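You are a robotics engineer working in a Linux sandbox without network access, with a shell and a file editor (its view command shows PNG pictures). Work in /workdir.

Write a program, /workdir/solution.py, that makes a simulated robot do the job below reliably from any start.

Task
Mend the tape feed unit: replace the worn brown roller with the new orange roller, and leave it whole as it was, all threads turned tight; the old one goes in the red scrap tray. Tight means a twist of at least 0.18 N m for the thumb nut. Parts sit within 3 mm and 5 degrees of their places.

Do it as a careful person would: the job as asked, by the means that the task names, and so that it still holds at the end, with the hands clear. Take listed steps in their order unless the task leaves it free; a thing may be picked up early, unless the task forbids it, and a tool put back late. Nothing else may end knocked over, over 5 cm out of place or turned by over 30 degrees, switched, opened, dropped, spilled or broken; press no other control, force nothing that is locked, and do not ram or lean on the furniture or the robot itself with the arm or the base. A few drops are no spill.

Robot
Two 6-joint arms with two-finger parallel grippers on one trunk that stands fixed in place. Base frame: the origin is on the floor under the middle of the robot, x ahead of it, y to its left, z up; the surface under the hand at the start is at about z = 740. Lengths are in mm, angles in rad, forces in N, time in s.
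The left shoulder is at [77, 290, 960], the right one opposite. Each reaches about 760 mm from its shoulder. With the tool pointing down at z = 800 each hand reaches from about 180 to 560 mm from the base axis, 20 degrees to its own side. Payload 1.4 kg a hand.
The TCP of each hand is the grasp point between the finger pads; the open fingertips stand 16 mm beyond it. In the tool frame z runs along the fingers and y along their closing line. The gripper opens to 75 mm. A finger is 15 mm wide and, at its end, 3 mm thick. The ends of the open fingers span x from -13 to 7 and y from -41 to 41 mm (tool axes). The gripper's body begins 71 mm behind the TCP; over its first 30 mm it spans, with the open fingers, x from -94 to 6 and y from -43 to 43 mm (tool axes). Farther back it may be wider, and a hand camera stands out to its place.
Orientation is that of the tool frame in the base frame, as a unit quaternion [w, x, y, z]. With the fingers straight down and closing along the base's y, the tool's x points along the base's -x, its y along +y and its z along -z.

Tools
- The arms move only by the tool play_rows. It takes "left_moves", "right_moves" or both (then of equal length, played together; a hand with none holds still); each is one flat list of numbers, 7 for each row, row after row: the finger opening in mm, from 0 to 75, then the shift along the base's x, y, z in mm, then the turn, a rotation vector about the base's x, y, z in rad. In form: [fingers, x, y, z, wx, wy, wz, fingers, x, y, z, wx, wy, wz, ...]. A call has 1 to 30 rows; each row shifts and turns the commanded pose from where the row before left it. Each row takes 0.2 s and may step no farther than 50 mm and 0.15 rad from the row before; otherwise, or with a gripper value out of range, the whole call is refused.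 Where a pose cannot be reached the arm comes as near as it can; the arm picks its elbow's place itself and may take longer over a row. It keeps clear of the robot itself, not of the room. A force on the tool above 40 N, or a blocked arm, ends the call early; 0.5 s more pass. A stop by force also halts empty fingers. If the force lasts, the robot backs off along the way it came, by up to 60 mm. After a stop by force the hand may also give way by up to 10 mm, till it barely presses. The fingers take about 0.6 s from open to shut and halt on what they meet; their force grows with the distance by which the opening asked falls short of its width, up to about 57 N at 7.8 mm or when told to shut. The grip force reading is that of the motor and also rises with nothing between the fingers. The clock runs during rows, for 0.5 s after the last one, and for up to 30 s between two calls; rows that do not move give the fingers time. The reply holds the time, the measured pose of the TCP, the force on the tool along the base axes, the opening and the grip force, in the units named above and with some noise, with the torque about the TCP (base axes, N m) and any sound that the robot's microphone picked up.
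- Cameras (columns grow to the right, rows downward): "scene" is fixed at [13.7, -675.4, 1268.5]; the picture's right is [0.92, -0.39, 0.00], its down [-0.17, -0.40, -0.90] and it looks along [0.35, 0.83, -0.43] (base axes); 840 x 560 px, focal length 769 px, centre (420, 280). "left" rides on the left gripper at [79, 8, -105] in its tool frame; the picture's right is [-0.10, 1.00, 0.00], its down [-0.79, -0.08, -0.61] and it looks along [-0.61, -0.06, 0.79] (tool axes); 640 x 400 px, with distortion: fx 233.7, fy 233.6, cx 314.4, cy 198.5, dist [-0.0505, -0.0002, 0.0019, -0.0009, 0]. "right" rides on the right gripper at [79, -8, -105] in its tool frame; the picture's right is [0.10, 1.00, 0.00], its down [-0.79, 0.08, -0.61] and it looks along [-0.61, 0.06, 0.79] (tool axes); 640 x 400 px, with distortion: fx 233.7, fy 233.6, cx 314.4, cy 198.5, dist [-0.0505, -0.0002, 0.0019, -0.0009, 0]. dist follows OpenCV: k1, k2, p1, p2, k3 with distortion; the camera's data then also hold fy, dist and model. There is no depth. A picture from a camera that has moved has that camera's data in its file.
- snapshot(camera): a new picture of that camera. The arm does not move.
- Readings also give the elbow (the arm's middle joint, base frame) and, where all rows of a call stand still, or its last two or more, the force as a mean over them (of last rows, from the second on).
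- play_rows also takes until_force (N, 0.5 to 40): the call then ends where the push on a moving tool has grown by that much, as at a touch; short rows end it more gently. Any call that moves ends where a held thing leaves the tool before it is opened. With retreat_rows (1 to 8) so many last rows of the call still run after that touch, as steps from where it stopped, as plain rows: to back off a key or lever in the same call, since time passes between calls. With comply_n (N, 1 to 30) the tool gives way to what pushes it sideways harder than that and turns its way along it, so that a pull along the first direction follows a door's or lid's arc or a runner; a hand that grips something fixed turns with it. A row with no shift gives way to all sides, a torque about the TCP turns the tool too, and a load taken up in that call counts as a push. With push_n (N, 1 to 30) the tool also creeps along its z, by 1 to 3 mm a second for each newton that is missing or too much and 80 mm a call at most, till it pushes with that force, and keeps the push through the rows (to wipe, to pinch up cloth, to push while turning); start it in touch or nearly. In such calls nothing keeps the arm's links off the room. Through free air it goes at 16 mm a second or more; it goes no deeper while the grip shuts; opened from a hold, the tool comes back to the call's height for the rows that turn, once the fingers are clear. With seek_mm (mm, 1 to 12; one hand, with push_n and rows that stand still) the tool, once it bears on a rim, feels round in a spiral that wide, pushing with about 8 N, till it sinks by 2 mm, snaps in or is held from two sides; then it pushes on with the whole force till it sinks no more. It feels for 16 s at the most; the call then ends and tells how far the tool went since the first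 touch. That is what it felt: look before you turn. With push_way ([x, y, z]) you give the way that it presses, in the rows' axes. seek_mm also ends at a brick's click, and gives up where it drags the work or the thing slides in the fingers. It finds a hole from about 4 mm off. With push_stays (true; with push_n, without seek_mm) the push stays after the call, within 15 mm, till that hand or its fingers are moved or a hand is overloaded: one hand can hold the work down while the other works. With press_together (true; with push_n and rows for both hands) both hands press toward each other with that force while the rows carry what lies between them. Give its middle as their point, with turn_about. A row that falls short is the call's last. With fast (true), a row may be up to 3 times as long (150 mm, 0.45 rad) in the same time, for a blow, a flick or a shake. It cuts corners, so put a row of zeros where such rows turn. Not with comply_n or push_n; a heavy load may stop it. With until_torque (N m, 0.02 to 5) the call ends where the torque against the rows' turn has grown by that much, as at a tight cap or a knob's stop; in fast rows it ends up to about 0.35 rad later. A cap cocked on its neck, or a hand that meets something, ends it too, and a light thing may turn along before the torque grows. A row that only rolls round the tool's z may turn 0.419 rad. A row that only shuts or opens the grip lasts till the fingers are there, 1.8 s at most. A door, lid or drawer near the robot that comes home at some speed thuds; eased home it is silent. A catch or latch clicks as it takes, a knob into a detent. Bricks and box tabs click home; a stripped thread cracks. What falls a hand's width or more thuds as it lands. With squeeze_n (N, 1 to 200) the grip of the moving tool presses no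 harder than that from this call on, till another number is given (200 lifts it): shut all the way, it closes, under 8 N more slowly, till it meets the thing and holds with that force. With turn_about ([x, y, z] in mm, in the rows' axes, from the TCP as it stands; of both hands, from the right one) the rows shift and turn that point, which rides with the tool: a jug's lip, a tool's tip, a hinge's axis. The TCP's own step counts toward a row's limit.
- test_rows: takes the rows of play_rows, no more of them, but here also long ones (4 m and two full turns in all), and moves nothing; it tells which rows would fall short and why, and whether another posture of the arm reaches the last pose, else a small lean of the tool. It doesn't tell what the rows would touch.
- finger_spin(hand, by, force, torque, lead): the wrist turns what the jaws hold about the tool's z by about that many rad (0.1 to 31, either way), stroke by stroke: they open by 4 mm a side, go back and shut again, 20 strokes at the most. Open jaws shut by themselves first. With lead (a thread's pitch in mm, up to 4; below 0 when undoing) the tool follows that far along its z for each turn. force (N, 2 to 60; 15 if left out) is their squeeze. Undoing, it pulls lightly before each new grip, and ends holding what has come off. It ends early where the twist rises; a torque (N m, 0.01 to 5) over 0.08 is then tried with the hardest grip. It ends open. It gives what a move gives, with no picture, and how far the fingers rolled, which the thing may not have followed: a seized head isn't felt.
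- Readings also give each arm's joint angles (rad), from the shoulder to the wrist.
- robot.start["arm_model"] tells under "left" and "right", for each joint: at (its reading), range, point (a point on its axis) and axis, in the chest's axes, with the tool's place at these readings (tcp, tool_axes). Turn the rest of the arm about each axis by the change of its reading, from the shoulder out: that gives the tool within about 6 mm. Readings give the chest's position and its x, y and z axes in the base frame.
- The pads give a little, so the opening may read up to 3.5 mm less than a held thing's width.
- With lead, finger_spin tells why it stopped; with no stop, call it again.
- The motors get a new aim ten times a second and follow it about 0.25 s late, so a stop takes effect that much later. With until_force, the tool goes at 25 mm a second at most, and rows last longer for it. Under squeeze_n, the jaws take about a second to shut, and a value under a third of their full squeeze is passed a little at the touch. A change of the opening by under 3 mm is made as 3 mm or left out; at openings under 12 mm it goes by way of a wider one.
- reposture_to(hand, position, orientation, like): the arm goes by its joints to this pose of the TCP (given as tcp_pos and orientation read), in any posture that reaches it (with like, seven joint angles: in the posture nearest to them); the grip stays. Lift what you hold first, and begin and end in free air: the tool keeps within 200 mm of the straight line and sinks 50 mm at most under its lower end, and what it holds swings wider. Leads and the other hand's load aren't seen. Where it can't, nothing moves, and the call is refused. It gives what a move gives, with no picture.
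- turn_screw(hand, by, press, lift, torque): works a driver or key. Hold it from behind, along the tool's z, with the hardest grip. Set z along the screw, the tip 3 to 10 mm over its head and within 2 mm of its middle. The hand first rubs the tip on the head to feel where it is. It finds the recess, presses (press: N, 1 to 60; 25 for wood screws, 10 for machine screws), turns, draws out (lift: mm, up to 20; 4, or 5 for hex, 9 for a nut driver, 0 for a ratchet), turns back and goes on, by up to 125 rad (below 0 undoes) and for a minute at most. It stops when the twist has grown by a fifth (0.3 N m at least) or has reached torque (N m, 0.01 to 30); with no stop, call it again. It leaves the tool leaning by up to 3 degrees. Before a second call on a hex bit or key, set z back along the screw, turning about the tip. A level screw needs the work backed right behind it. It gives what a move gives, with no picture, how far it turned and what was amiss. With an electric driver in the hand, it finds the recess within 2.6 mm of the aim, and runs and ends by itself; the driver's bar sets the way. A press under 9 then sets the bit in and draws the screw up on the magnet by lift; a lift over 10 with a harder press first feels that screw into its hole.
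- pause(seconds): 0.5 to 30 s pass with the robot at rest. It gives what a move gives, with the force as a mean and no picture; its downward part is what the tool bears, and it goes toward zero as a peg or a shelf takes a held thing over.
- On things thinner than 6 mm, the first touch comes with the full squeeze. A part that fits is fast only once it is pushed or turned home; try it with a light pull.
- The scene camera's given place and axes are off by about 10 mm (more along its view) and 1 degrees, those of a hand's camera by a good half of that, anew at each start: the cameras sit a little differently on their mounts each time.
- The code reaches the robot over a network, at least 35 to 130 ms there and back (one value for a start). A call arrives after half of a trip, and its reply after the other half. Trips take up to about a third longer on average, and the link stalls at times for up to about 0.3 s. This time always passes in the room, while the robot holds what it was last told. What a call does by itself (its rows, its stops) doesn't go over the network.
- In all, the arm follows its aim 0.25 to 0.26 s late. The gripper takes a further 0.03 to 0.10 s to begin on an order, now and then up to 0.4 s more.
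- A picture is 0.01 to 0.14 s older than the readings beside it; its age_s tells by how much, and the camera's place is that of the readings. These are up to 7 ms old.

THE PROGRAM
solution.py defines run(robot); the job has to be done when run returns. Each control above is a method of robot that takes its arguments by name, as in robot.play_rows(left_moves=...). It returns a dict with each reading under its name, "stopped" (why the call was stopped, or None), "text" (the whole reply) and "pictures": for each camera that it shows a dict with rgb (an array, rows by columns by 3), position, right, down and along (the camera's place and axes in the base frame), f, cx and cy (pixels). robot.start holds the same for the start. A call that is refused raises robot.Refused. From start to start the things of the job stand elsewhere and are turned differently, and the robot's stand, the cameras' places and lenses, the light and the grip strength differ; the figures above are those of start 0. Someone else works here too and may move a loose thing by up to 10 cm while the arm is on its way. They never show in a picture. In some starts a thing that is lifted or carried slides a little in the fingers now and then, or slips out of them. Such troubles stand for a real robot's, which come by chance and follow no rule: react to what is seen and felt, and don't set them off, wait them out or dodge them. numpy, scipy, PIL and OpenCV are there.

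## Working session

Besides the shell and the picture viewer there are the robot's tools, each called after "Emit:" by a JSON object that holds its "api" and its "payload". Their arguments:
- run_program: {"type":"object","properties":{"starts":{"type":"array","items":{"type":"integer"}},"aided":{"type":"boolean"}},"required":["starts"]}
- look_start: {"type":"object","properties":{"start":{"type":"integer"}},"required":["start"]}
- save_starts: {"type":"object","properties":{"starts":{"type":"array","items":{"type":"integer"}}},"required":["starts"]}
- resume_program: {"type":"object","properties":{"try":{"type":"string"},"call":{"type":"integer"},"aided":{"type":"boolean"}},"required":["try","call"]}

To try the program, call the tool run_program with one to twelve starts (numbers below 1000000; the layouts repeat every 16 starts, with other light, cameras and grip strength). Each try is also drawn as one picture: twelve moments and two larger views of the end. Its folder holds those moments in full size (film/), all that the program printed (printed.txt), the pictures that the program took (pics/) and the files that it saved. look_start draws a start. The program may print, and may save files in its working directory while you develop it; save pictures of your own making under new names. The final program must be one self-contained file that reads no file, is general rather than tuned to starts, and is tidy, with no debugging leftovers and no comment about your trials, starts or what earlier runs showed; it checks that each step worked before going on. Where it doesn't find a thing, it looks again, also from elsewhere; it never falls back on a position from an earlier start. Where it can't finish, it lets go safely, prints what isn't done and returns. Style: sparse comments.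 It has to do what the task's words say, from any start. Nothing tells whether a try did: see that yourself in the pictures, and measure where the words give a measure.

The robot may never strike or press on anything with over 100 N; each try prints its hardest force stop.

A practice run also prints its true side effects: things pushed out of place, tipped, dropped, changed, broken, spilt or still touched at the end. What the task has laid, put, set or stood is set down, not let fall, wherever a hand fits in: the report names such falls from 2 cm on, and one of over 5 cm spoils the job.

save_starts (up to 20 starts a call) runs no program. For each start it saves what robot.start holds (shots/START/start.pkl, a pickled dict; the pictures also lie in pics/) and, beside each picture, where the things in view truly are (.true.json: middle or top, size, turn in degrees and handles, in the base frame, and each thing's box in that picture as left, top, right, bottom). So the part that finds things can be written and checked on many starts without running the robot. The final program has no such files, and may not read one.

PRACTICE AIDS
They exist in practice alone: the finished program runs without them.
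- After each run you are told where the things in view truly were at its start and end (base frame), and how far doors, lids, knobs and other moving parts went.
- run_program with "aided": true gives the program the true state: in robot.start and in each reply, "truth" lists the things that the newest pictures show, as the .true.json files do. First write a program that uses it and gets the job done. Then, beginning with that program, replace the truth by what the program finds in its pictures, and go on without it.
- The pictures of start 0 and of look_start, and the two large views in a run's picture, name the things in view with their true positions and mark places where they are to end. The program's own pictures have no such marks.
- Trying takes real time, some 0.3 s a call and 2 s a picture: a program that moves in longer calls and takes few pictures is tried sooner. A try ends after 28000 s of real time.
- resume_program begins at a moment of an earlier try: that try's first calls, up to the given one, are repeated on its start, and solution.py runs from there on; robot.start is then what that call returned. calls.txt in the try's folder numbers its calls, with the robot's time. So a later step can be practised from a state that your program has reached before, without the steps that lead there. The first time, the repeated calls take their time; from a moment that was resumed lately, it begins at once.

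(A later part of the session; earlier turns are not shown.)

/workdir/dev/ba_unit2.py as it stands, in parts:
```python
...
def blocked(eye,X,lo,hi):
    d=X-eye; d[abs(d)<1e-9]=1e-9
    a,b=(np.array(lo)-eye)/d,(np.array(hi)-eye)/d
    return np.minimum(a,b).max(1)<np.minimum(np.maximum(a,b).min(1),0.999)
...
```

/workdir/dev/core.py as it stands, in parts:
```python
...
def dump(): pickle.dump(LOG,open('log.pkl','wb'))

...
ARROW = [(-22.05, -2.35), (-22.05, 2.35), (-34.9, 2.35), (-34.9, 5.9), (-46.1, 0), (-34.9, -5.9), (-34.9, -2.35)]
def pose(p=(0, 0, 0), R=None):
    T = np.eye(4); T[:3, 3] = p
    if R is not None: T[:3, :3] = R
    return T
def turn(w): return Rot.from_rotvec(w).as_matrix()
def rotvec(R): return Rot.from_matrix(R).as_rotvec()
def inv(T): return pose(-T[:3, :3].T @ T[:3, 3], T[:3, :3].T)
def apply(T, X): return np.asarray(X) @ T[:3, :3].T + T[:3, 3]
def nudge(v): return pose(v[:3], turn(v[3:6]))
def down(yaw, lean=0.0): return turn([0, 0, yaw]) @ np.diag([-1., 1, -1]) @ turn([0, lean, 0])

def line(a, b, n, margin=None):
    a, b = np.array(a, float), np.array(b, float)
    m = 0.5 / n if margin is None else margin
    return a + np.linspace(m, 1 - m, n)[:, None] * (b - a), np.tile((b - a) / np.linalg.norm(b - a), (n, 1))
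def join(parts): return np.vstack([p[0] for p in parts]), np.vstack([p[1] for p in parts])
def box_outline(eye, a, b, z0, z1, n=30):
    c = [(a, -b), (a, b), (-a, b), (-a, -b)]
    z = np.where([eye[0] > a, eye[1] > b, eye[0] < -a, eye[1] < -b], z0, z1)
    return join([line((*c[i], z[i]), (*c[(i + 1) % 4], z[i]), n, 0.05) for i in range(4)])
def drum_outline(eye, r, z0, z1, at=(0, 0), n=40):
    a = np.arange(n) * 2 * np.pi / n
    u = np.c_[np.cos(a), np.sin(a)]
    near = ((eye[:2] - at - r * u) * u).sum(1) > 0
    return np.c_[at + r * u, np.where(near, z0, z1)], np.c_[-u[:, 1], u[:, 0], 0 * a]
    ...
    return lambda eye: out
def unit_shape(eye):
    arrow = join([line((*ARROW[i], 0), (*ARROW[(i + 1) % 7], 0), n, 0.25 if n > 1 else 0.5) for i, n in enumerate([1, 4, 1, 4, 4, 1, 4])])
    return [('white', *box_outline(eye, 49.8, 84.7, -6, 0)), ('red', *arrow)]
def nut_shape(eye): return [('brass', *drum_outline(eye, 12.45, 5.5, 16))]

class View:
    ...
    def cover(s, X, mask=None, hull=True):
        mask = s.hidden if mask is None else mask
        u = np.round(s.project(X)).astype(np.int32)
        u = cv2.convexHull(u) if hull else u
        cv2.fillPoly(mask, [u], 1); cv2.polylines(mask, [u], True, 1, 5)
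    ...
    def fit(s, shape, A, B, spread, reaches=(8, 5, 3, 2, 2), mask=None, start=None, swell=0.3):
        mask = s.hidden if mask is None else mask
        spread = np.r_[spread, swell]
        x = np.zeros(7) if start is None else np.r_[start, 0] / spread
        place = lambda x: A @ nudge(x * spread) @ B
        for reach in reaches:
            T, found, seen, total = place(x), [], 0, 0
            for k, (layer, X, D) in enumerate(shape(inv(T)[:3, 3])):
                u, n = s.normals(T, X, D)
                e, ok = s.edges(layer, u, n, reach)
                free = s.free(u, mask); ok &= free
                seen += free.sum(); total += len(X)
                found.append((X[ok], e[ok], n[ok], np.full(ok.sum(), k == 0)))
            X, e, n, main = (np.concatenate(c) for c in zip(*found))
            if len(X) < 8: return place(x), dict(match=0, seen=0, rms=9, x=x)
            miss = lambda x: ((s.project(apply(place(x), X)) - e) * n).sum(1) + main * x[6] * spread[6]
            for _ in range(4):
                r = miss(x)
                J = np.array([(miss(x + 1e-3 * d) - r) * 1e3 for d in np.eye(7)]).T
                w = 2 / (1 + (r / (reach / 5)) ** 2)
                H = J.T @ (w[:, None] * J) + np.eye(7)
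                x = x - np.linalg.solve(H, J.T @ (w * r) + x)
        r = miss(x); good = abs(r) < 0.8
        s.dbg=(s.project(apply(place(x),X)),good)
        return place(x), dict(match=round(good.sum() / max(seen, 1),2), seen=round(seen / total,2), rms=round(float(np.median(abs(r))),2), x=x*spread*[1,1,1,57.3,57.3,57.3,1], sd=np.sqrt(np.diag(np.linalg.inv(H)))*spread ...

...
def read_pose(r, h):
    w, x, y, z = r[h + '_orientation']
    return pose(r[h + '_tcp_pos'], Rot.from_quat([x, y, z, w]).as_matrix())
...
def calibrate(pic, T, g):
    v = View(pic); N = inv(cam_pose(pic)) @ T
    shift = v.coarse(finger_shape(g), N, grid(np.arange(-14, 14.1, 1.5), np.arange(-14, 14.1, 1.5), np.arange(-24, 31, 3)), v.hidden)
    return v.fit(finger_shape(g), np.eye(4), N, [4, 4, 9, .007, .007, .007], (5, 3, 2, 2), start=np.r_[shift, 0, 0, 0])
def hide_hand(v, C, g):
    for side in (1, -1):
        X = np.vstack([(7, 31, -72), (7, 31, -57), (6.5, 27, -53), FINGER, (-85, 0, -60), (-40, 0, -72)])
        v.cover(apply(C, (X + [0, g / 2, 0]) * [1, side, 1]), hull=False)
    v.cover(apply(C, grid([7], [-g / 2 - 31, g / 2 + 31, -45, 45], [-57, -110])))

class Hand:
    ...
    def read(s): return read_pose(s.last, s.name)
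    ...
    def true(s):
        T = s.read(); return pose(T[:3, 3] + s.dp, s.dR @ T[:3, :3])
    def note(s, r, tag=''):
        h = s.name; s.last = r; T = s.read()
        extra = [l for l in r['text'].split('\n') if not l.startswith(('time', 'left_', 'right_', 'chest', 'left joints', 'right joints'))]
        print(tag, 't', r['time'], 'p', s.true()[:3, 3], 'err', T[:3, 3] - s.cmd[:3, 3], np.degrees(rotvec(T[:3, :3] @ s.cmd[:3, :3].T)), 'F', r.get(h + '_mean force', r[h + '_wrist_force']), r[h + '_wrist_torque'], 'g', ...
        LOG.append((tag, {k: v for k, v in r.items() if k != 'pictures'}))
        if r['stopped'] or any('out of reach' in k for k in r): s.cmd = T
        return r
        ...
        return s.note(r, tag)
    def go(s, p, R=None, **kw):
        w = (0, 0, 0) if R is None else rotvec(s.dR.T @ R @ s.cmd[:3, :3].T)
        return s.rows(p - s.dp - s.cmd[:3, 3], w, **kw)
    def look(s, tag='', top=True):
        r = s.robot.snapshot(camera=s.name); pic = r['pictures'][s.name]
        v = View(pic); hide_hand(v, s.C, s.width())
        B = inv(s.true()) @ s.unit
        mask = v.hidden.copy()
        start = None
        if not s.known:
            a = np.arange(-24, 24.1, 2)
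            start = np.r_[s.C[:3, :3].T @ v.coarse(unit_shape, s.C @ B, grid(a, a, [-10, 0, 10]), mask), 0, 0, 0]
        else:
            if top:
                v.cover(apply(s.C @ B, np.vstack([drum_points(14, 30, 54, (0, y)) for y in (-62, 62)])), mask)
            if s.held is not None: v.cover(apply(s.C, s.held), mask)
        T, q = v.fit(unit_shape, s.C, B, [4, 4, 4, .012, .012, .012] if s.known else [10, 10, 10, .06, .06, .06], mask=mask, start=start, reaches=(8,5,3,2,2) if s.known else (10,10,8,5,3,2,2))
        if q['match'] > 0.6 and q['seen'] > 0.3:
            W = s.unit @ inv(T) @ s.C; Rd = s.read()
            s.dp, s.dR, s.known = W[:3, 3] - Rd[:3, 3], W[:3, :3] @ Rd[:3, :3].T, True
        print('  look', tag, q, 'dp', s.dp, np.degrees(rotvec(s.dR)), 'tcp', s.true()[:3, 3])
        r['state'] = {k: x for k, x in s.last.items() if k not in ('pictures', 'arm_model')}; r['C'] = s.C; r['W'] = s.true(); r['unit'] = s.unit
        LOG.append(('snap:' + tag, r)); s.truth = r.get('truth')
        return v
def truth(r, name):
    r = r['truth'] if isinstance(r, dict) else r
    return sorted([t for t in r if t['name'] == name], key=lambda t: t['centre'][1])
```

View /workdir/view/a.png

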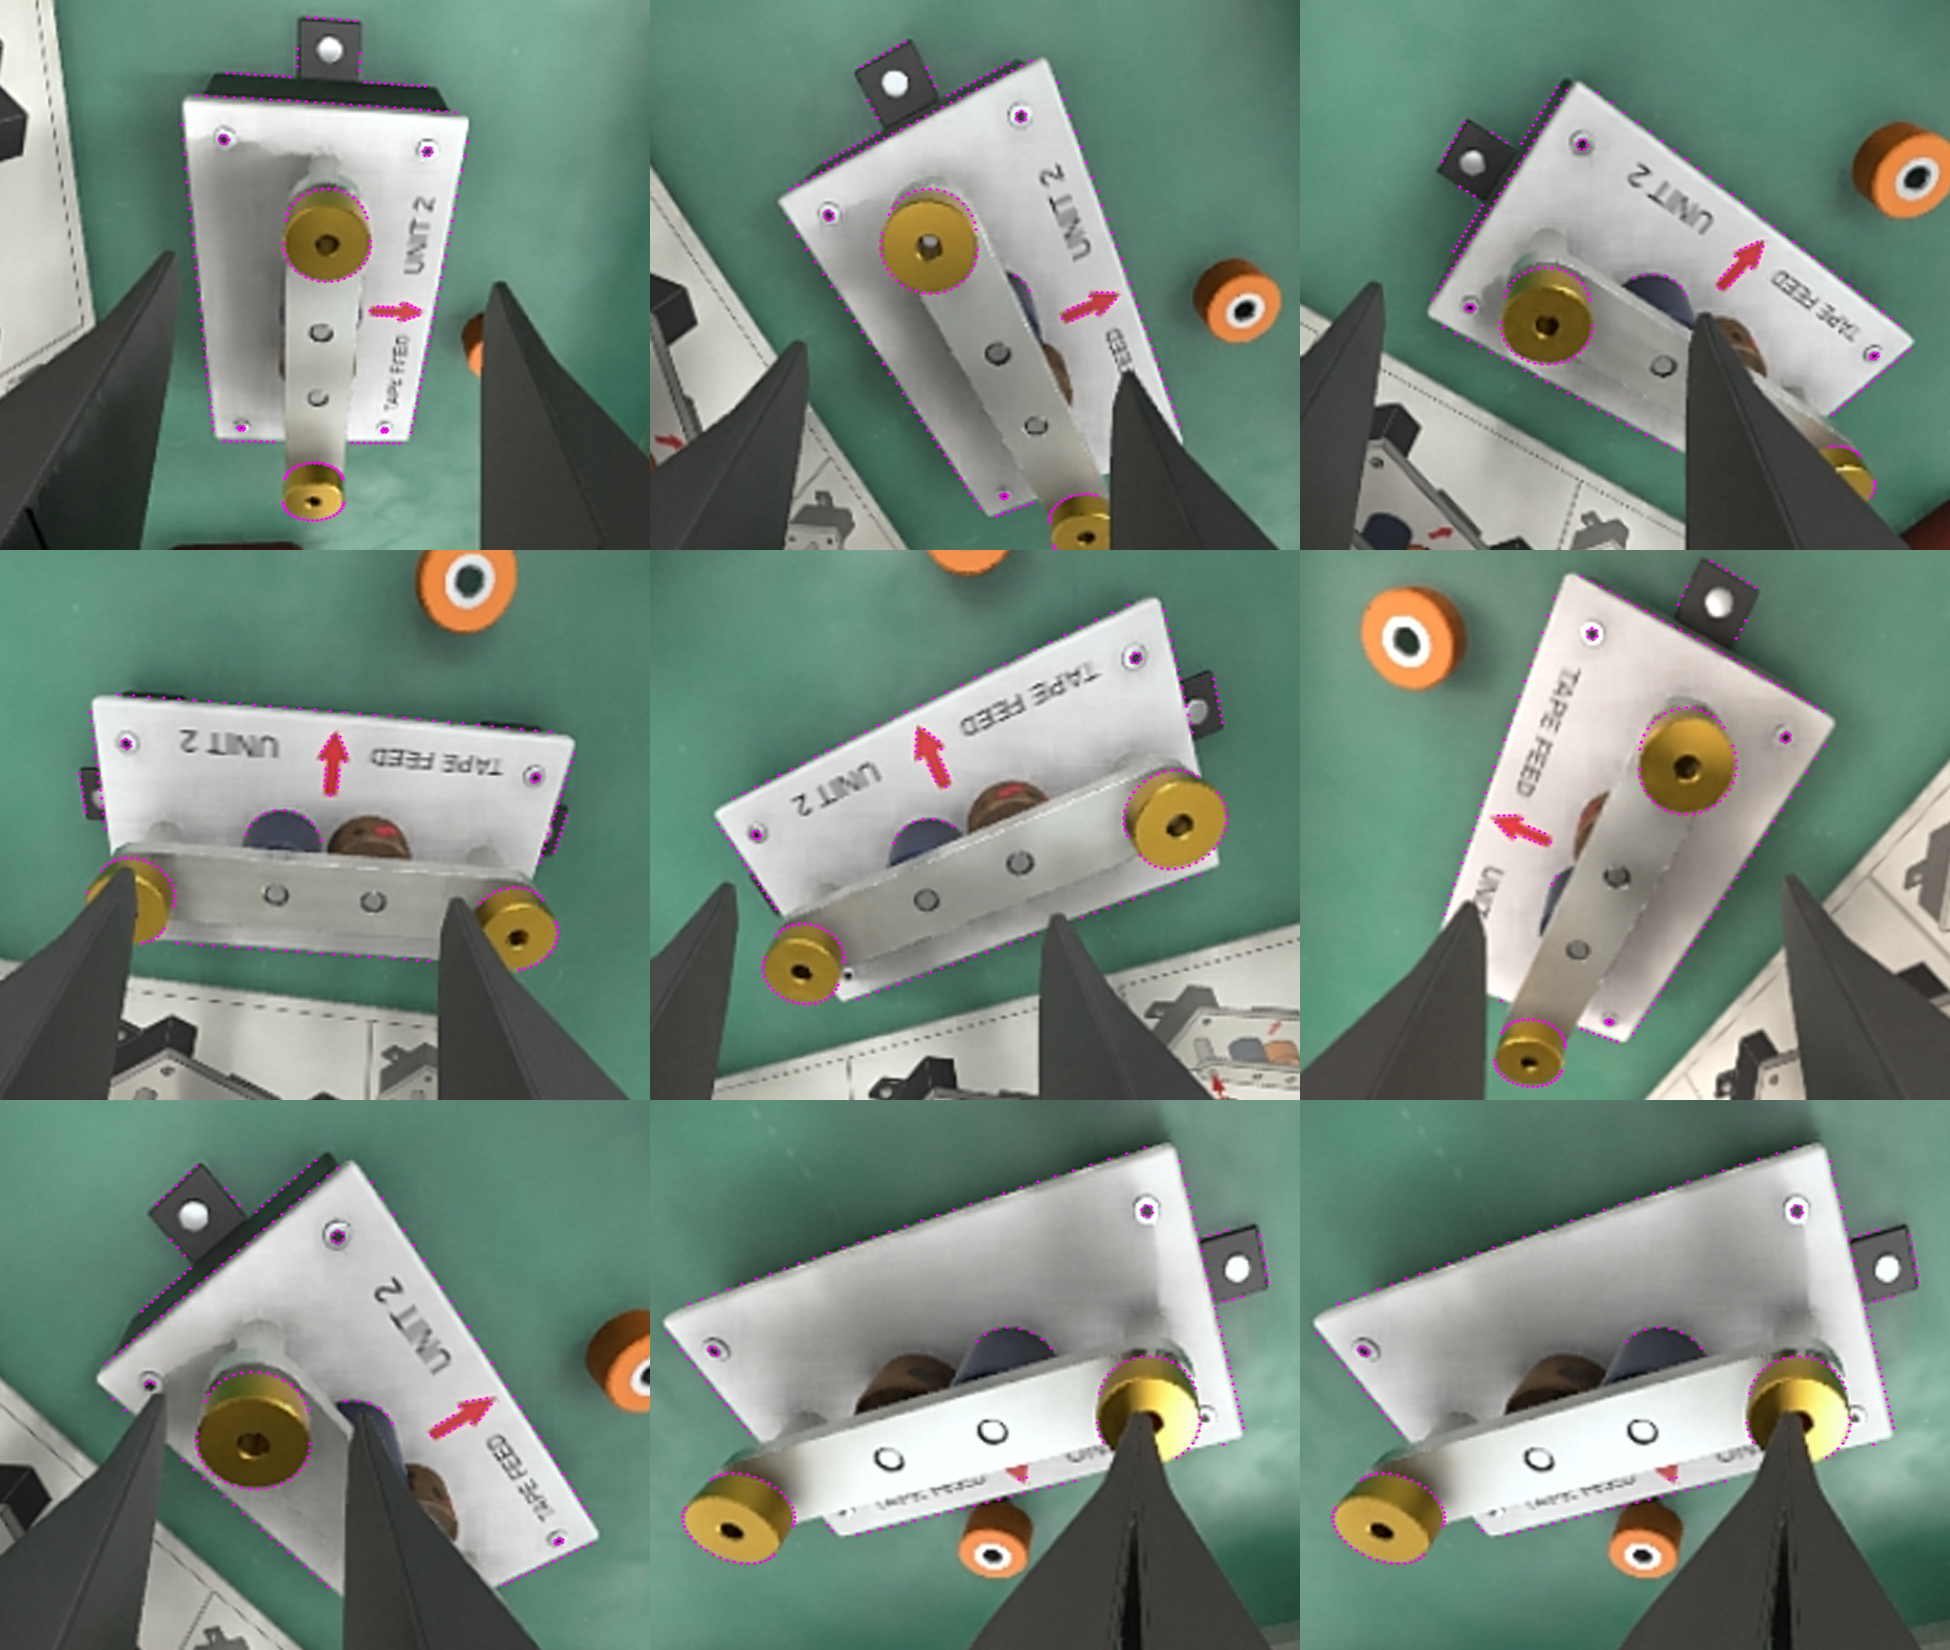

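```bash
cd /workdir/dev; python3 - <<'EOF'
s=open('core.py').read()
a=s.index('def unit_shape'); b=s.index('def nut_shape')
s=s[:a]+'''def blocked(eye, X, lo, hi):
    d = X - eye; d[abs(d) < 1e-9] = 1e-9
    a, b = (np.array(lo) - eye) / d, (np.array(hi) - eye) / d
    return np.minimum(a, b).max(1) < np.minimum(np.maximum(a, b).min(1), 0.999)
def unit_shape(eye):
    arrow = join([line((*ARROW[i], 0), (*ARROW[(i + 1) % 7], 0), n, 0.25 if n > 1 else 0.5) for i, n in enumerate([1, 4, 1, 4, 4, 1, 4])])
    screws = [drum_outline(eye, 1.55, 2.3, 2.3, (x, y), 6) for x in (-35.95, 35.95) for y in (-72.9, 72.9)]
    X, D = box_outline(eye, 44, 84.65, -40, -40)
    keep = (abs(X[:, 1]) > 62) & (abs(X[:, 0]) > 14)
    below = [(X[keep], D[keep])]
    for y in (-96.85, 96.85):
        X, D = box_outline(eye - [0, y, 0], 12.05, 10, -40, -36.4, 6)
        X = X + [0, y, 0]
        keep = (abs(X[:, 1]) > 87) & ~blocked(eye, X, (-47, -84, -40), (47, 84, 0))
        below.append((X[keep], D[keep]))
    X, D = join(below)
    keep = ~blocked(eye, X, (-52, -87, -7), (52, 87, 1))
    out = []
    for layer, X, D in [('white', *box_outline(eye, 50.1, 84.85, -6, 0)), ('red', *arrow), ('dark', *join(screws + [(X[keep], D[keep])]))]:
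        hid = blocked(eye, X, (-15, -77, 29), (15, 77, 40)) | blocked(eye, X, (-17, -33, 0), (17, 33, 30))
        for y in (-62, 62):
            hid |= blocked(eye, X, (-14, y - 14, 38), (14, y + 14, 60)) | blocked(eye, X, (-8, y - 8, 0), (8, y + 8, 30))
        out.append((layer, X[~hid], D[~hid]))
    return [o for o in out if len(o[1])]
'''+s[b:]
s=s.replace("def nut_shape(eye): return [('brass', *drum_outline(eye, 12.45, 5.5, 16))]","def nut_shape(eye): return [('brass', *drum_outline(eye, 12.7, 5, 16))]\nINSET=dict(white=0.55,brass=0.45)\nWRIST=np.array([-44.,0,-130])")
s=s.replace("found.append((X[ok], e[ok], n[ok]","e = e + INSET.get(layer, 0) * n\n                found.append((X[ok], e[ok], n[ok]")
s=s.replace("w = 2 / (1 + (r / (reach / 5)) ** 2)","w = min(6, 16 / reach) / (1 + (r / (reach / 5)) ** 2)")
s=s.replace("""        T = s.read(); return pose(T[:3, 3] + s.dp, s.dR @ T[:3, :3])""","""        return s.to_true(s.read())
    def to_true(s, T):
        R = s.dR @ T[:3, :3]
        return pose(apply(T, WRIST) + s.dp - R @ WRIST, R)
    def to_read(s, T):
        R = s.dR.T @ T[:3, :3]
        return pose(apply(T, WRIST) - s.dp - R @ WRIST, R)""")
a=s.index('    def go(s'); b=s.index('    def look(s')
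s=s[:a]+'''    def path(s, poses, g=None, still=0, tag='', **kw):
        g = s.grip if g is None else g
        rows, T = [], s.cmd
        for P in poses:
            P = s.to_read(P); rows += [g, *(P[:3, 3] - T[:3, 3]), *rotvec(P[:3, :3] @ T[:3, :3].T)]; T = P
        r = s.robot.play_rows(**{s.name + '_moves': [float(v) for v in rows + [g, 0, 0, 0, 0, 0, 0] * still]}, **kw)
        s.cmd, s.grip = T, g
        return s.note(r, tag)
    def go(s, p=None, R=None, step=30, **kw):
        A = s.to_true(s.cmd)
        d = np.zeros(3) if p is None else p - A[:3, 3]
        w = np.zeros(3) if R is None else rotvec(R @ A[:3, :3].T)
        n = int(max(1, np.ceil(np.linalg.norm(d) / step), np.ceil(np.linalg.norm(w) / 0.14)))
        return s.path([pose(A[:3, 3] + d * t, turn(w * t) @ A[:3, :3]) for t in np.arange(1, n + 1) / n], **kw)
'''+s[b:]
a=s.index("        else:\n            if top:"); b=s.index("        T, q = v.fit(unit_shape")
s=s[:a]+"        elif s.held is not None: v.cover(apply(s.C, s.held), mask)\n"+s[b:]
s=s.replace("s.dp, s.dR, s.known = W[:3, 3] - Rd[:3, 3],","s.dp, s.dR, s.known = apply(W, WRIST) - apply(Rd, WRIST),")
s=s.replace("[4, 4, 4, .012, .012, .012] if","[4, 4, 4, .015, .015, .015] if")
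s=s.replace("print('  look', tag, q,","print('  look', tag, *q.values(),")
s=s.replace("def truth(r, name):","def brief(r, name): return [(t['centre'], t['yaw'], t['tilt']) for t in truth(r, name)]\ndef truth(r, name):")
open('core.py','w').write(s)
EOF
python3 - <<'EOF'
from core import *
S=pickle.load(open('S3b.pkl','rb'))
d=pickle.load(open('../shots/0/start.pkl','rb'))
C={h:calibrate(d['pictures'][h],read_pose(d,h),75)[0] for h in('left','right')}
rng=np.random.default_rng(0)
for p in S:
    h=p['hand']; v=View(p); hide_hand(v,C[h],p['state'][h+'_grip_width'])
    B=nudge(rng.normal(size=6)*[1.5,1.5,1.5,.007,.007,.007])@inv(C[h])@p['T']
    T,q=v.fit(unit_shape,C[h],B,[4,4,4,.015,.015,.015])
    W=inv(T)@C[h]; W0=inv(p['T'])@C[h]; Rd=read_pose(p['state'],h)
    print(h,q['match'],q['seen'],q['x'][6].round(2),W[:3,3]-W0[:3,3],np.degrees(rotvec(W[:3,:3]@W0[:3,:3].T)),q['sd'][:3],'dpw',apply(W0,WRIST)+[367,-37,780]-apply(Rd,WRIST))
EOF
cd ..; cat > solution.py <<'EOF'
import sys; sys.path.insert(0,'/workdir/dev')
from core import *
def run(robot):
  try:
    c=np.array(truth(robot.start,'bearing bridge')[0]['centre']); U=pose(c-[0,0,34])
    L,R=Hand(robot,'left',U),Hand(robot,'right',U)
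    L.go(np.array([300,400,1000.]),down(0))
    n=apply(U,[0,-62,0]); Y0,Y1=np.radians(-40),np.radians(110)
    R.go(n+[0,0,130],down(Y0)); R.look()
    R.go(n+[0,0,80],down(Y0),g=38); R.look()
    z=57
    R.go(n+[0,0,z],down(Y0),step=10); R.look()
    for k in range(10):
        R.go(n+[0,0,z],down(Y0),g=38)
        R.go(g=0,tag='shut',squeeze_n=40)
        if k<2: R.look('shut')
        R.go(n+[0,0,z+0.4],down(Y1),tag='turn')
        R.look('turned'); print('   ',brief(R.truth,'thumb nut')[0])
        R.go(g=38,tag='open')
        z=truth(R.truth,'thumb nut')[0]['centre'][2]-826+57
  finally: dump()
EOF
```

```text
right 0.94 1.0 0.09 [ 0.23 -0.36  0.02] [ 0.13  0.12 -0.  ] [0.21 0.42 0.27] dpw [ 9.17 -7.03 -1.92]
right 1.0 0.95 -0.07 [ 0.05  0.45 -0.01] [-0.17  0.01  0.03] [0.19 0.32 0.25] dpw [10.81 -8.43 -3.33]
right 1.0 0.55 -0.08 [ 0.27  0.11 -0.  ] [-0.02  0.15  0.01] [0.23 0.38 0.36] dpw [ 9.21 -8.21 -4.57]
right 1.0 0.76 0.02 [0.6  0.64 0.2 ] [-0.31  0.27  0.03] [0.57 0.76 0.48] dpw [11.58 -8.41 -2.95]
right 1.0 0.9 0.0 [ 0.23 -0.04 -0.17] [ 0.04  0.1  -0.01] [0.28 0.38 0.22] dpw [ 8.62 -7.2  -3.16]
right 1.0 0.94 -0.01 [-0.12 -0.24 -0.35] [ 0.17 -0.09 -0.02] [0.36 0.2  0.23] dpw [ 8.87 -7.17 -2.42]
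right 0.98 0.98 0.05 [-0.37  0.13  0.05] [-0.05 -0.19  0.02] [0.36 0.25 0.22] dpw [10.14 -8.69 -2.94]
right 0.99 0.97 0.13 [ 0.19 -0.21  0.24] [0.08 0.1  0.01] [0.38 0.26 0.33] dpw [ 8.57 -8.04 -5.38]
right 1.0 0.81 0.12 [0.1  0.54 0.76] [-0.23  0.11 -0.02] [0.66 0.42 0.45] dpw [ 9.43 -6.99 -1.17]
right 0.98 0.98 -0.08 [-0.13  0.16 -0.25] [-0.07 -0.11  0.05] [0.43 0.27 0.27] dpw [ 9.57 -8.39 -2.66]
right 0.99 1.0 -0.02 [ 0.32 -0.19 -0.22] [0.05 0.1  0.04] [0.38 0.36 0.24] dpw [ 7.46 -6.56 -2.32]
left 0.97 1.0 0.2 [0.05 0.18 0.62] [ 0.    0.02 -0.  ] [0.22 0.42 0.27] dpw [-0.36  2.17 -1.65]
left 1.0 0.89 -0.13 [-0.2  -0.57 -0.37] [ 0.23 -0.1  -0.04] [0.21 0.39 0.25] dpw [ 1.69  3.71 -2.81]
left 0.98 0.53 -0.15 [-0.11 -0.02 -0.6 ] [-0.18 -0.04 -0.  ] [0.24 0.43 0.41] dpw [-0.34  3.2  -2.48]
left 0.99 1.0 0.03 [ 0.02 -0.5   0.11] [ 0.19  0.01 -0.  ] [0.27 0.46 0.3 ] dpw [ 1.75  3.09 -3.21]
left 1.0 0.87 0.03 [-0.5  -0.28 -0.28] [ 0.1  -0.28  0.05] [0.3  0.39 0.27] dpw [ 0.16  2.64 -2.66]
left 0.87 0.96 0.11 [-0.78  0.36 -0.45] [-0.27 -0.44  0.05] [0.36 0.2  0.31] dpw [-0.19  2.62 -1.84]
left 0.99 1.0 0.12 [-0.48  0.14  0.14] [-0.06 -0.21  0.01] [0.36 0.25 0.22] dpw [ 0.89  4.3  -2.08]
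left 0.98 0.97 0.3 [ 0.11 -0.1   0.45] [0.05 0.15 0.01] [0.34 0.23 0.28] dpw [-0.41  4.28 -3.19]
left 1.0 0.99 0.06 [-0.61  0.01  0.12] [ 0.   -0.24 -0.03] [0.49 0.34 0.3 ] dpw [-0.03  2.05 -1.84]
left 0.99 0.94 -0.0 [-0.04  0.06 -0.02] [-0.02 -0.04 -0.04] [0.41 0.27 0.27] dpw [ 0.46  4.24 -1.96]
left 1.0 0.98 0.09 [0.19 0.26 0.14] [-0.09  0.08 -0.06] [0.35 0.35 0.24] dpw [-0.5   3.9  -1.82]
right 1.0 0.96 0.09 [ 0.58 -0.71  0.13] [0.23 0.23 0.06] [0.53 0.37 0.3 ] dpw [ 9.16 -8.07 -2.38]
right 1.0 0.9 -0.02 [ 0.3  -0.41 -0.38] [0.25 0.12 0.01] [0.38 0.23 0.21] dpw [ 9.25 -8.66 -2.03]
right 1.0 0.91 -0.0 [ 0.09 -0.37 -0.31] [0.23 0.01 0.01] [0.35 0.22 0.21] dpw [ 9.55 -9.27 -2.21]
right 0.99 0.89 -0.06 [ 0.22 -0.29 -0.63] [0.28 0.08 0.01] [0.24 0.15 0.18] dpw [ 9.36 -9.36 -2.03]
right 0.99 0.9 -0.05 [ 0.1  -0.22 -0.49] [ 0.22 -0.01 -0.  ] [0.25 0.15 0.18] dpw [ 9.37 -9.41 -2.26]
right 1.0 0.99 0.01 [-0.37 -0.07  0.05] [ 0.04 -0.22  0.03] [0.32 0.19 0.31] dpw [ 9.83 -8.2  -2.65]
right 1.0 0.99 0.0 [-0.38 -0.03  0.07] [ 0.01 -0.23  0.04] [0.32 0.19 0.3 ] dpw [ 9.88 -8.27 -2.67]
right 1.0 0.96 0.11 [ 0.57 -0.6   0.22] [0.18 0.22 0.05] [0.52 0.37 0.3 ] dpw [ 9.17 -7.99 -2.35]
right 0.98 0.88 -0.01 [ 0.35 -0.38 -0.37] [ 0.21  0.17 -0.  ] [0.38 0.23 0.23] dpw [ 8.11 -7.15 -1.96]
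right 0.98 0.88 -0.04 [ 0.47 -0.38 -0.46] [0.21 0.23 0.  ] [0.38 0.23 0.24] dpw [ 7.98 -7.06 -1.95]
```

Emit:
{"api": "run_program", "payload": {"starts": [0], "aided": true}}

```text
start 0: the program ran to its end; ended at 116 s after 59 calls; force stops 0; side effects: none; picture: runs/007_start0/film.png
truly, at the start (base frame, mm): blue pinch roller middle [367.0, -53.0, 794.0], turned -90.0 degrees; orange roller middle [273.0, 4.0, 751.0], turned 21.0 degrees; bearing bridge middle [367.0, -37.0, 814.0], turned -90.0 degrees; thumb nut middle [367.0, 25.0, 826.0], turned -90.0 degrees; thumb nut middle [367.0, -99.0, 826.0], turned -90.0 degrees; worn brown roller middle [367.0, -20.0, 791.0], turned -90.0 degrees; red scrap tray inside top [417.0, 263.0, 744.0], turned -87.0 degrees; red scrap tray middle [417.0, 263.0, 757.0], turned -87.0 degrees; leaflet middle [566.0, -110.0, 873.0], turned -94.0 degrees
truly, at the end (base frame, mm): blue pinch roller middle [367.0, -53.0, 794.0], turned -90.0 degrees; orange roller middle [273.0, 4.0, 751.0], turned 21.0 degrees; bearing bridge middle [367.0, -37.0, 814.0], turned -90.0 degrees; thumb nut middle [367.0, 25.0, 826.0], turned -90.0 degrees; thumb nut middle [367.0, -99.0, 830.0], turned -27.0 degrees; worn brown roller middle [367.0, -20.0, 791.0], turned -90.0 degrees; red scrap tray inside top [417.0, 263.0, 744.0], turned -87.0 degrees; leaflet middle [566.0, -110.0, 873.0], turned -94.0 degrees; red scrap tray middle [417.0, 263.0, 757.0], turned -87.0 degrees
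7] tcp [ 369.3  -104.31  839.17]
    ([367.0, -99.0, 829.0], -117.0, 0)
open t 82.5 p [ 366.74 -100.4   837.74] err [-0.27 -1.29 -1.54] [-0.33 -0.02  0.09] F [4.43, 2.04, -0.27] [-0.02, 0.04, -0.05] g 37.6 0.1  
 t 86.9 p [366.26 -99.09 838.53] err [-0.69 -0.1  -1.54] [-0.39  0.05  0.79] F [5.6, 3.0, -1.2] [0.01, 0.06, 0.07] g 37.6 0.2  
shut t 88.1 p [365.54 -99.98 837.88] err [-1.39 -1.   -2.24] [-0.67  0.27  0.57] F [0.66, 0.61, -0.17] [0.0, 0.0, 0.01] g 24.8 36.8  
turn t 92.5 p [ 369.52 -104.95  840.59] err [ 2.56 -5.91  0.2 ] [-1.47 -1.08  0.08] F [7.4, 2.5, 1.8] [-0.16, 0.38, -0.08] g 24.4 37.4  
  look turned 0.99 0.83 0.17 [-0.02 -0.01  0.13  0.1  -0.03  0.13  0.32] [0.17 0.33 0.27 0.23 0.11 0.06 0.09] dp [10.97 -8.69 -1.83] [-2.13  3.21 -1.83] tcp [ 369.52 -104.97  840.72]
    ([367.0, -99.0, 829.0], 33.0, 0)
open t 93.6 p [366.74 -99.36 840.41] err [-0.24 -0.31 -0.1 ] [-0.17 -0.17  0.39] F [1.18, -0.47, 0.0] [-0.08, 0.03, -0.01] g 37.6 0.0  
 t 98.0 p [366.88 -98.24 838.76] err [-0.06  0.75 -1.34] [-0.51  0.01  1.17] F [5.8, 3.0, -1.6] [-0.09, 0.01, 0.05] g 37.6 0.1  
shut t 99.4 p [ 365.47 -100.22  838.31] err [-1.46 -1.25 -1.84] [-0.75  0.35  0.92] F [0.62, 0.97, -0.5] [0.02, -0.1, 0.02] g 24.8 37.6  
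turn t 103.8 p [ 369.5  -104.96  841.05] err [ 2.54 -5.95  0.62] [-1.86 -1.06 -0.05] F [6.1, 0.8, 1.8] [0.06, 0.2, -0.05] g 24.4 37.3  
  look turned 0.99 0.82 0.18 [ 0.08 -0.11 -0.08 -0.13 -0.05 -0.09  0.26] [0.17 0.33 0.26 0.23 0.11 0.06 0.09] dp [10.58 -8.64 -1.95] [-2.12  3.07 -1.92] tcp [ 369.37 -104.93  840.97]
    ([367.0, -99.0, 830.0], -177.0, 0)
open t 104.9 p [366.61 -99.62 838.94] err [-0.26 -0.65 -1.38] [-0.46 -0.21  0.26] F [3.84, 1.56, 0.01] [-0.1, 0.02, -0.04] g 37.6 0.0  
 t 109.3 p [366.65 -99.61 839.1 ] err [-0.28 -0.63 -2.03] [-0.63  0.17  0.98] F [0.8, 0.9, 0.4] [-0.08, -0.01, 0.05] g 37.6 0.1  
shut t 110.9 p [ 365.74 -100.71  839.  ] err [-1.18 -1.73 -2.13] [-0.74  0.21  0.83] F [2.18, 1.99, -0.48] [-0.05, -0.06, -0.01] g 24.4 37.5  
turn t 115.3 p [ 369.08 -104.63  841.65] err [ 2.12 -5.6   0.25] [-1.47 -1.04  0.04] F [5.3, 1.7, 1.0] [0.02, -0.01, -0.04] g 24.4 37.2  
  look turned 0.99 0.82 0.19 [ 0.02  0.08  0.01 -0.12  0.09  0.02  0.31] [0.17 0.34 0.27 0.23 0.11 0.06 0.09] dp [10.45 -8.87 -1.87] [-2.    2.98 -1.9 ] tcp [ 369.15 -104.58  841.66]
    ([367.0, -99.0, 830.0], -27.0, 0)
open t 116.4 p [ 365.78 -100.06  840.46] err [-1.28 -1.1  -0.95] [-0.49 -0.2   0.49] F [0.52, -1.61, -0.52] [-0.06, 0.01, 0.0] g 38.6 0.1
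```

```bash
cd /workdir; cut -c1-260 $(ls -d runs/* | tail -1)/printed.txt | grep -v '^open' | head -48
```

```text
left cal {'match': 0.96, 'seen': 1.0, 'rms': 0.07, 'x': array([-0.95, -2.35,  0.44,  0.29, -0.1 ,  0.22, -0.14]), 'sd': array([0.58, 0.25, 0.3 , 0.13, 0.22, 0.08, 0.12])}
right cal {'match': 0.98, 'seen': 1.0, 'rms': 0.08, 'x': array([-4.79,  1.79, -3.98,  0.81, -0.57,  0.43,  0.04]), 'sd': array([0.49, 0.24, 0.25, 0.12, 0.18, 0.08, 0.11])}
 t 2.8 p [ 299.8  400.7 1001.5] err [-0.2  0.7  1.5] [ 0.46 -0.    0.34] F [-3.3, -0.6, -2.4] [0.07, -0.01, 0.05] g 74.9 0.0  
 t 4.6 p [ 366.7 -100.   911.7] err [-0.3 -1.   1.7] [ 0.   -0.    0.38] F [3.0, 2.1, 0.4] [0.0, 0.06, 0.03] g 74.9 0.1  
  look  1.0 0.77 0.07 [ 3.82  3.57  0.42 -2.09 -1.95 -1.66  0.04] [0.66 0.52 0.36 0.2  0.27 0.07 0.11] dp [ 6.11 -5.43 -1.21] [-0.37  2.83 -1.66] tcp [ 367.24 -105.2   912.12]
 t 5.9 p [368.07 -98.67 862.35] err [1.06 0.32 2.33] [-0.01  0.14 -0.09] F [0.8, 0.5, 1.4] [-0.01, -0.01, 0.01] g 38.0 0.1  
  look  1.0 0.73 0.05 [ 2.31  1.16  0.29  0.07  0.   -0.28 -0.03] [0.36 0.26 0.3  0.15 0.23 0.09 0.13] dp [ 6.87 -8.1  -0.92] [-0.31  2.79 -1.94] tcp [ 369.08 -101.05  862.64]
 t 7.3 p [367.58 -99.75 837.34] err [ 0.57 -0.75  0.34] [ 0.05  0.09 -0.11] F [0.5, -1.1, 1.3] [-0.04, 0.02, -0.04] g 38.0 0.1  
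  look  1.0 0.74 0.07 [ 0.75  0.35  0.23  0.06 -0.03  0.03 -0.06] [0.2  0.16 0.21 0.12 0.16 0.07 0.12] dp [ 7.19 -8.97 -0.71] [-0.24  2.77 -1.9 ] tcp [ 367.92 -100.49  837.57]
 t 8.2 p [ 367.82 -100.49  837.57] err [ 0.81 -1.5   0.56] [ 0.12  0.08 -0.08] F [0.7, -1.0, 1.8] [-0.05, 0.02, -0.02] g 38.0 0.0  
shut t 9.7 p [ 367.53 -100.19  837.86] err [ 0.51 -1.2   0.86] [ 0.23  0.04 -0.07] F [1.37, 0.22, 1.9] [0.01, -0.01, 0.01] g 24.4 35.9  
  look shut 1.0 0.74 0.06 [-0.48 -0.33 -0.43 -0.07  0.07  0.1  -0.06] [0.19 0.16 0.21 0.12 0.16 0.07 0.13] dp [ 7.06 -8.12 -1.09] [-0.35  2.76 -1.81] tcp [367.38 -99.63 837.44]
turn t 14.2 p [366.24 -96.95 838.12] err [-0.76  2.    0.66] [ 0.51  0.36 -1.02] F [1.5, 3.2, 4.5] [0.25, -0.26, -0.14] g 24.4 36.4  
  look turned 0.98 0.83 0.15 [-1.22  0.51  0.59  0.92 -1.08  0.23  0.3 ] [0.15 0.31 0.24 0.22 0.1  0.05 0.09] dp [ 8.95 -6.15 -1.35] [-1.68  3.25 -1.59] tcp [367.14 -97.93 838.72]
    ([367.0, -99.0, 826.0], 61.0, 0)
 t 19.7 p [365.56 -98.82 835.86] err [-1.42  0.16 -1.2 ] [-0.12  0.22  0.56] F [4.1, 2.4, -1.1] [0.01, 0.01, 0.04] g 38.6 0.1  
shut t 20.9 p [366.06 -99.91 836.99] err [-0.92 -0.94 -0.1 ] [-0.29  0.41  0.23] F [1.64, 1.05, 1.46] [-0.32, 0.13, 0.08] g 24.8 37.0  
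  look shut 1.0 0.78 0.08 [-2.88 -1.01  0.57  1.31 -0.53  0.06 -0.13] [0.19 0.17 0.21 0.12 0.15 0.07 0.12] dp [ 6.43 -6.56 -1.15] [-0.33  2.84 -1.51] tcp [364.49 -97.3  837.61]
turn t 25.5 p [366.34 -98.39 838.18] err [-0.66  0.59  0.75] [ 0.31  0.16 -0.47] F [3.7, 4.9, 4.1] [-0.12, 0.16, -0.09] g 24.4 36.9  
  look turned 0.97 0.83 0.15 [-3.64  0.88  0.79  0.84 -1.14 -0.15  0.34] [0.16 0.31 0.25 0.22 0.1  0.06 0.09] dp [ 9.53 -6.59 -1.22] [-1.69  3.24 -1.68] tcp [ 368.38 -101.52  839.01]
    ([367.0, -99.0, 827.0], -148.0, 0)
 t 31.2 p [366.41 -99.7  836.01] err [-0.57 -0.74 -2.08] [-0.2   0.36  0.61] F [4.7, 3.1, -1.1] [0.01, 0.07, 0.04] g 37.6 0.1  
shut t 32.4 p [365.83 -99.12 835.95] err [-1.17 -0.14 -2.08] [-0.    0.18  0.15] F [0.25, 0.6, -0.32] [-0.22, 0.22, 0.03] g 24.8 37.4  
turn t 36.8 p [ 367.6  -100.57  837.71] err [ 0.63 -1.59 -0.76] [-0.6  -0.03 -0.67] F [4.2, 2.7, 0.7] [0.1, -0.12, -0.06] g 24.8 36.6  
  look turned 0.98 0.83 0.18 [-2.36  0.28 -0.28  0.01 -0.08 -0.28  0.36] [0.17 0.32 0.26 0.23 0.11 0.06 0.09] dp [10.74 -8.48 -1.54] [-1.76  3.22 -1.97] tcp [ 368.64 -102.71  837.46]
    ([367.0, -99.0, 827.0], 2.0, 0)
 t 42.3 p [365.37 -99.11 836.26] err [-1.58 -0.14 -1.83] [-0.41  0.27  0.58] F [5.2, 3.0, -1.0] [-0.02, 0.04, 0.06] g 37.6 0.1  
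shut t 43.5 p [365.39 -99.22 836.02] err [-1.58 -0.24 -2.03] [-0.23  0.09  0.58] F [4.74, 3.49, 0.13] [-0.24, 0.13, 0.02] g 24.8 38.2  
turn t 47.9 p [ 369.14 -104.05  838.49] err [ 2.18 -5.04  0.07] [-1.17 -0.56 -0.15] F [7.4, 2.9, -2.3] [-0.11, 0.19, -0.08] g 24.8 38.0  
  look turned 0.99 0.82 0.15 [-0.95 -0.03 -0.44  0.03 -0.21  0.07  0.34] [0.17 0.32 0.26 0.22 0.11 0.06 0.09] dp [10.89 -8.95 -2.12] [-1.96  3.18 -1.9 ] tcp [ 369.44 -104.96  838.07]
    ([367.0, -99.0, 828.0], 153.0, 0)
 t 53.4 p [365.7  -98.78 837.14] err [-1.24  0.2  -1.96] [-0.51  0.18  0.64] F [0.2, 0.5, -0.4] [0.0, 0.06, 0.06] g 37.6 0.1  
shut t 54.6 p [365.3  -99.97 837.25] err [-1.64 -1.   -1.86] [-0.57  0.33  0.49] F [0.63, 1.29, -0.38] [-0.08, 0.0, 0.02] g 24.4 37.0  
turn t 59.0 p [ 369.33 -105.24  839.41] err [ 2.38 -6.25 -0.06] [-1.68 -0.67 -0.52] F [3.4, -1.7, 0.1] [0.14, -0.05, -0.05] g 24.4 36.3  
  look turned 0.99 0.82 0.18 [-0.18  0.02  0.83 -0.08 -0.1  -0.12  0.37] [0.17 0.33 0.27 0.23 0.11 0.06 0.09] dp [10.81 -8.91 -1.37] [-2.02  3.07 -2.02] tcp [ 369.4  -105.38  840.25]
    ([367.0, -99.0, 828.0], -58.0, 0)
 t 64.5 p [365.74 -99.8  837.61] err [-1.21 -0.83 -1.48] [-0.42  0.14  0.73] F [3.6, 3.6, -0.7] [-0.05, -0.01, -0.02] g 38.6 0.2  
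shut t 65.7 p [ 365.63 -100.19  837.23] err [-1.31 -1.23 -1.88] [-0.49  0.28  0.73] F [2.58, 2.15, -0.18] [-0.02, -0.01, -0.01] g 24.8 36.6  
turn t 70.1 p [ 369.42 -105.09  839.71] err [ 2.47 -6.09  0.27] [-1.36 -0.62 -0.06] F [2.0, -1.6, 0.6] [0.0, -0.07, -0.09] g 24.8 36.8  
  look turned 0.99 0.83 0.15 [ 0.2   0.04 -0.42 -0.02  0.08  0.1   0.33] [0.16 0.32 0.26 0.22 0.1  0.06 0.09] dp [10.73 -8.93 -1.72] [-1.94  3.08 -1.92] tcp [ 369.39 -104.9   839.29]
    ([367.0, -99.0, 828.0], 93.0, 0)
 t 75.6 p [366.16 -99.41 837.12] err [-0.77 -0.43 -1.99] [-0.6   0.11  0.98] F [4.5, 3.1, 0.4] [-0.04, 0.01, 0.05] g 37.6 0.1  
shut t 77.0 p [365.65 -99.9  836.94] err [-1.27 -0.93 -2.19] [-0.77  0.3   0.72] F [3.23, 2.13, -0.31] [-0.03, 0.02, 0.06] g 24.8 38.0  
turn t 81.4 p [ 369.28 -104.2   839.31] err [ 2.33 -5.19 -0.14] [-1.6  -0.67 -0.12] F [6.0, 1.7, 1.2] [0.07, 0.19, -0.11] g 24.8 37.5  
  look turned 0.97 0.82 0.15 [-0.11 -0.02 -0.14  0.08 -0.09 -0.04  0.34] [0.17 0.32 0.26 0.23 0.11 0.06 0.09] dp [10.89 -8.78 -1.93] [-2.06  3.13 -1.97] tcp [ 369.3  -104.31  839.17]
    ([367.0, -99.0, 829.0], -117.0, 0)
 t 86.9 p [366.26 -99.09 838.53] err [-0.69 -0.1  -1.54] [-0.39  0.05  0.79] F [5.6, 3.0, -1.2] [0.01, 0.06, 0.07] g 37.6 0.2  
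shut t 88.1 p [365.54 -99.98 837.88] err [-1.39 -1.   -2.24] [-0.67  0.27  0.57] F [0.66, 0.61, -0.17] [0.0, 0.0, 0.01] g 24.8 36.8  
```

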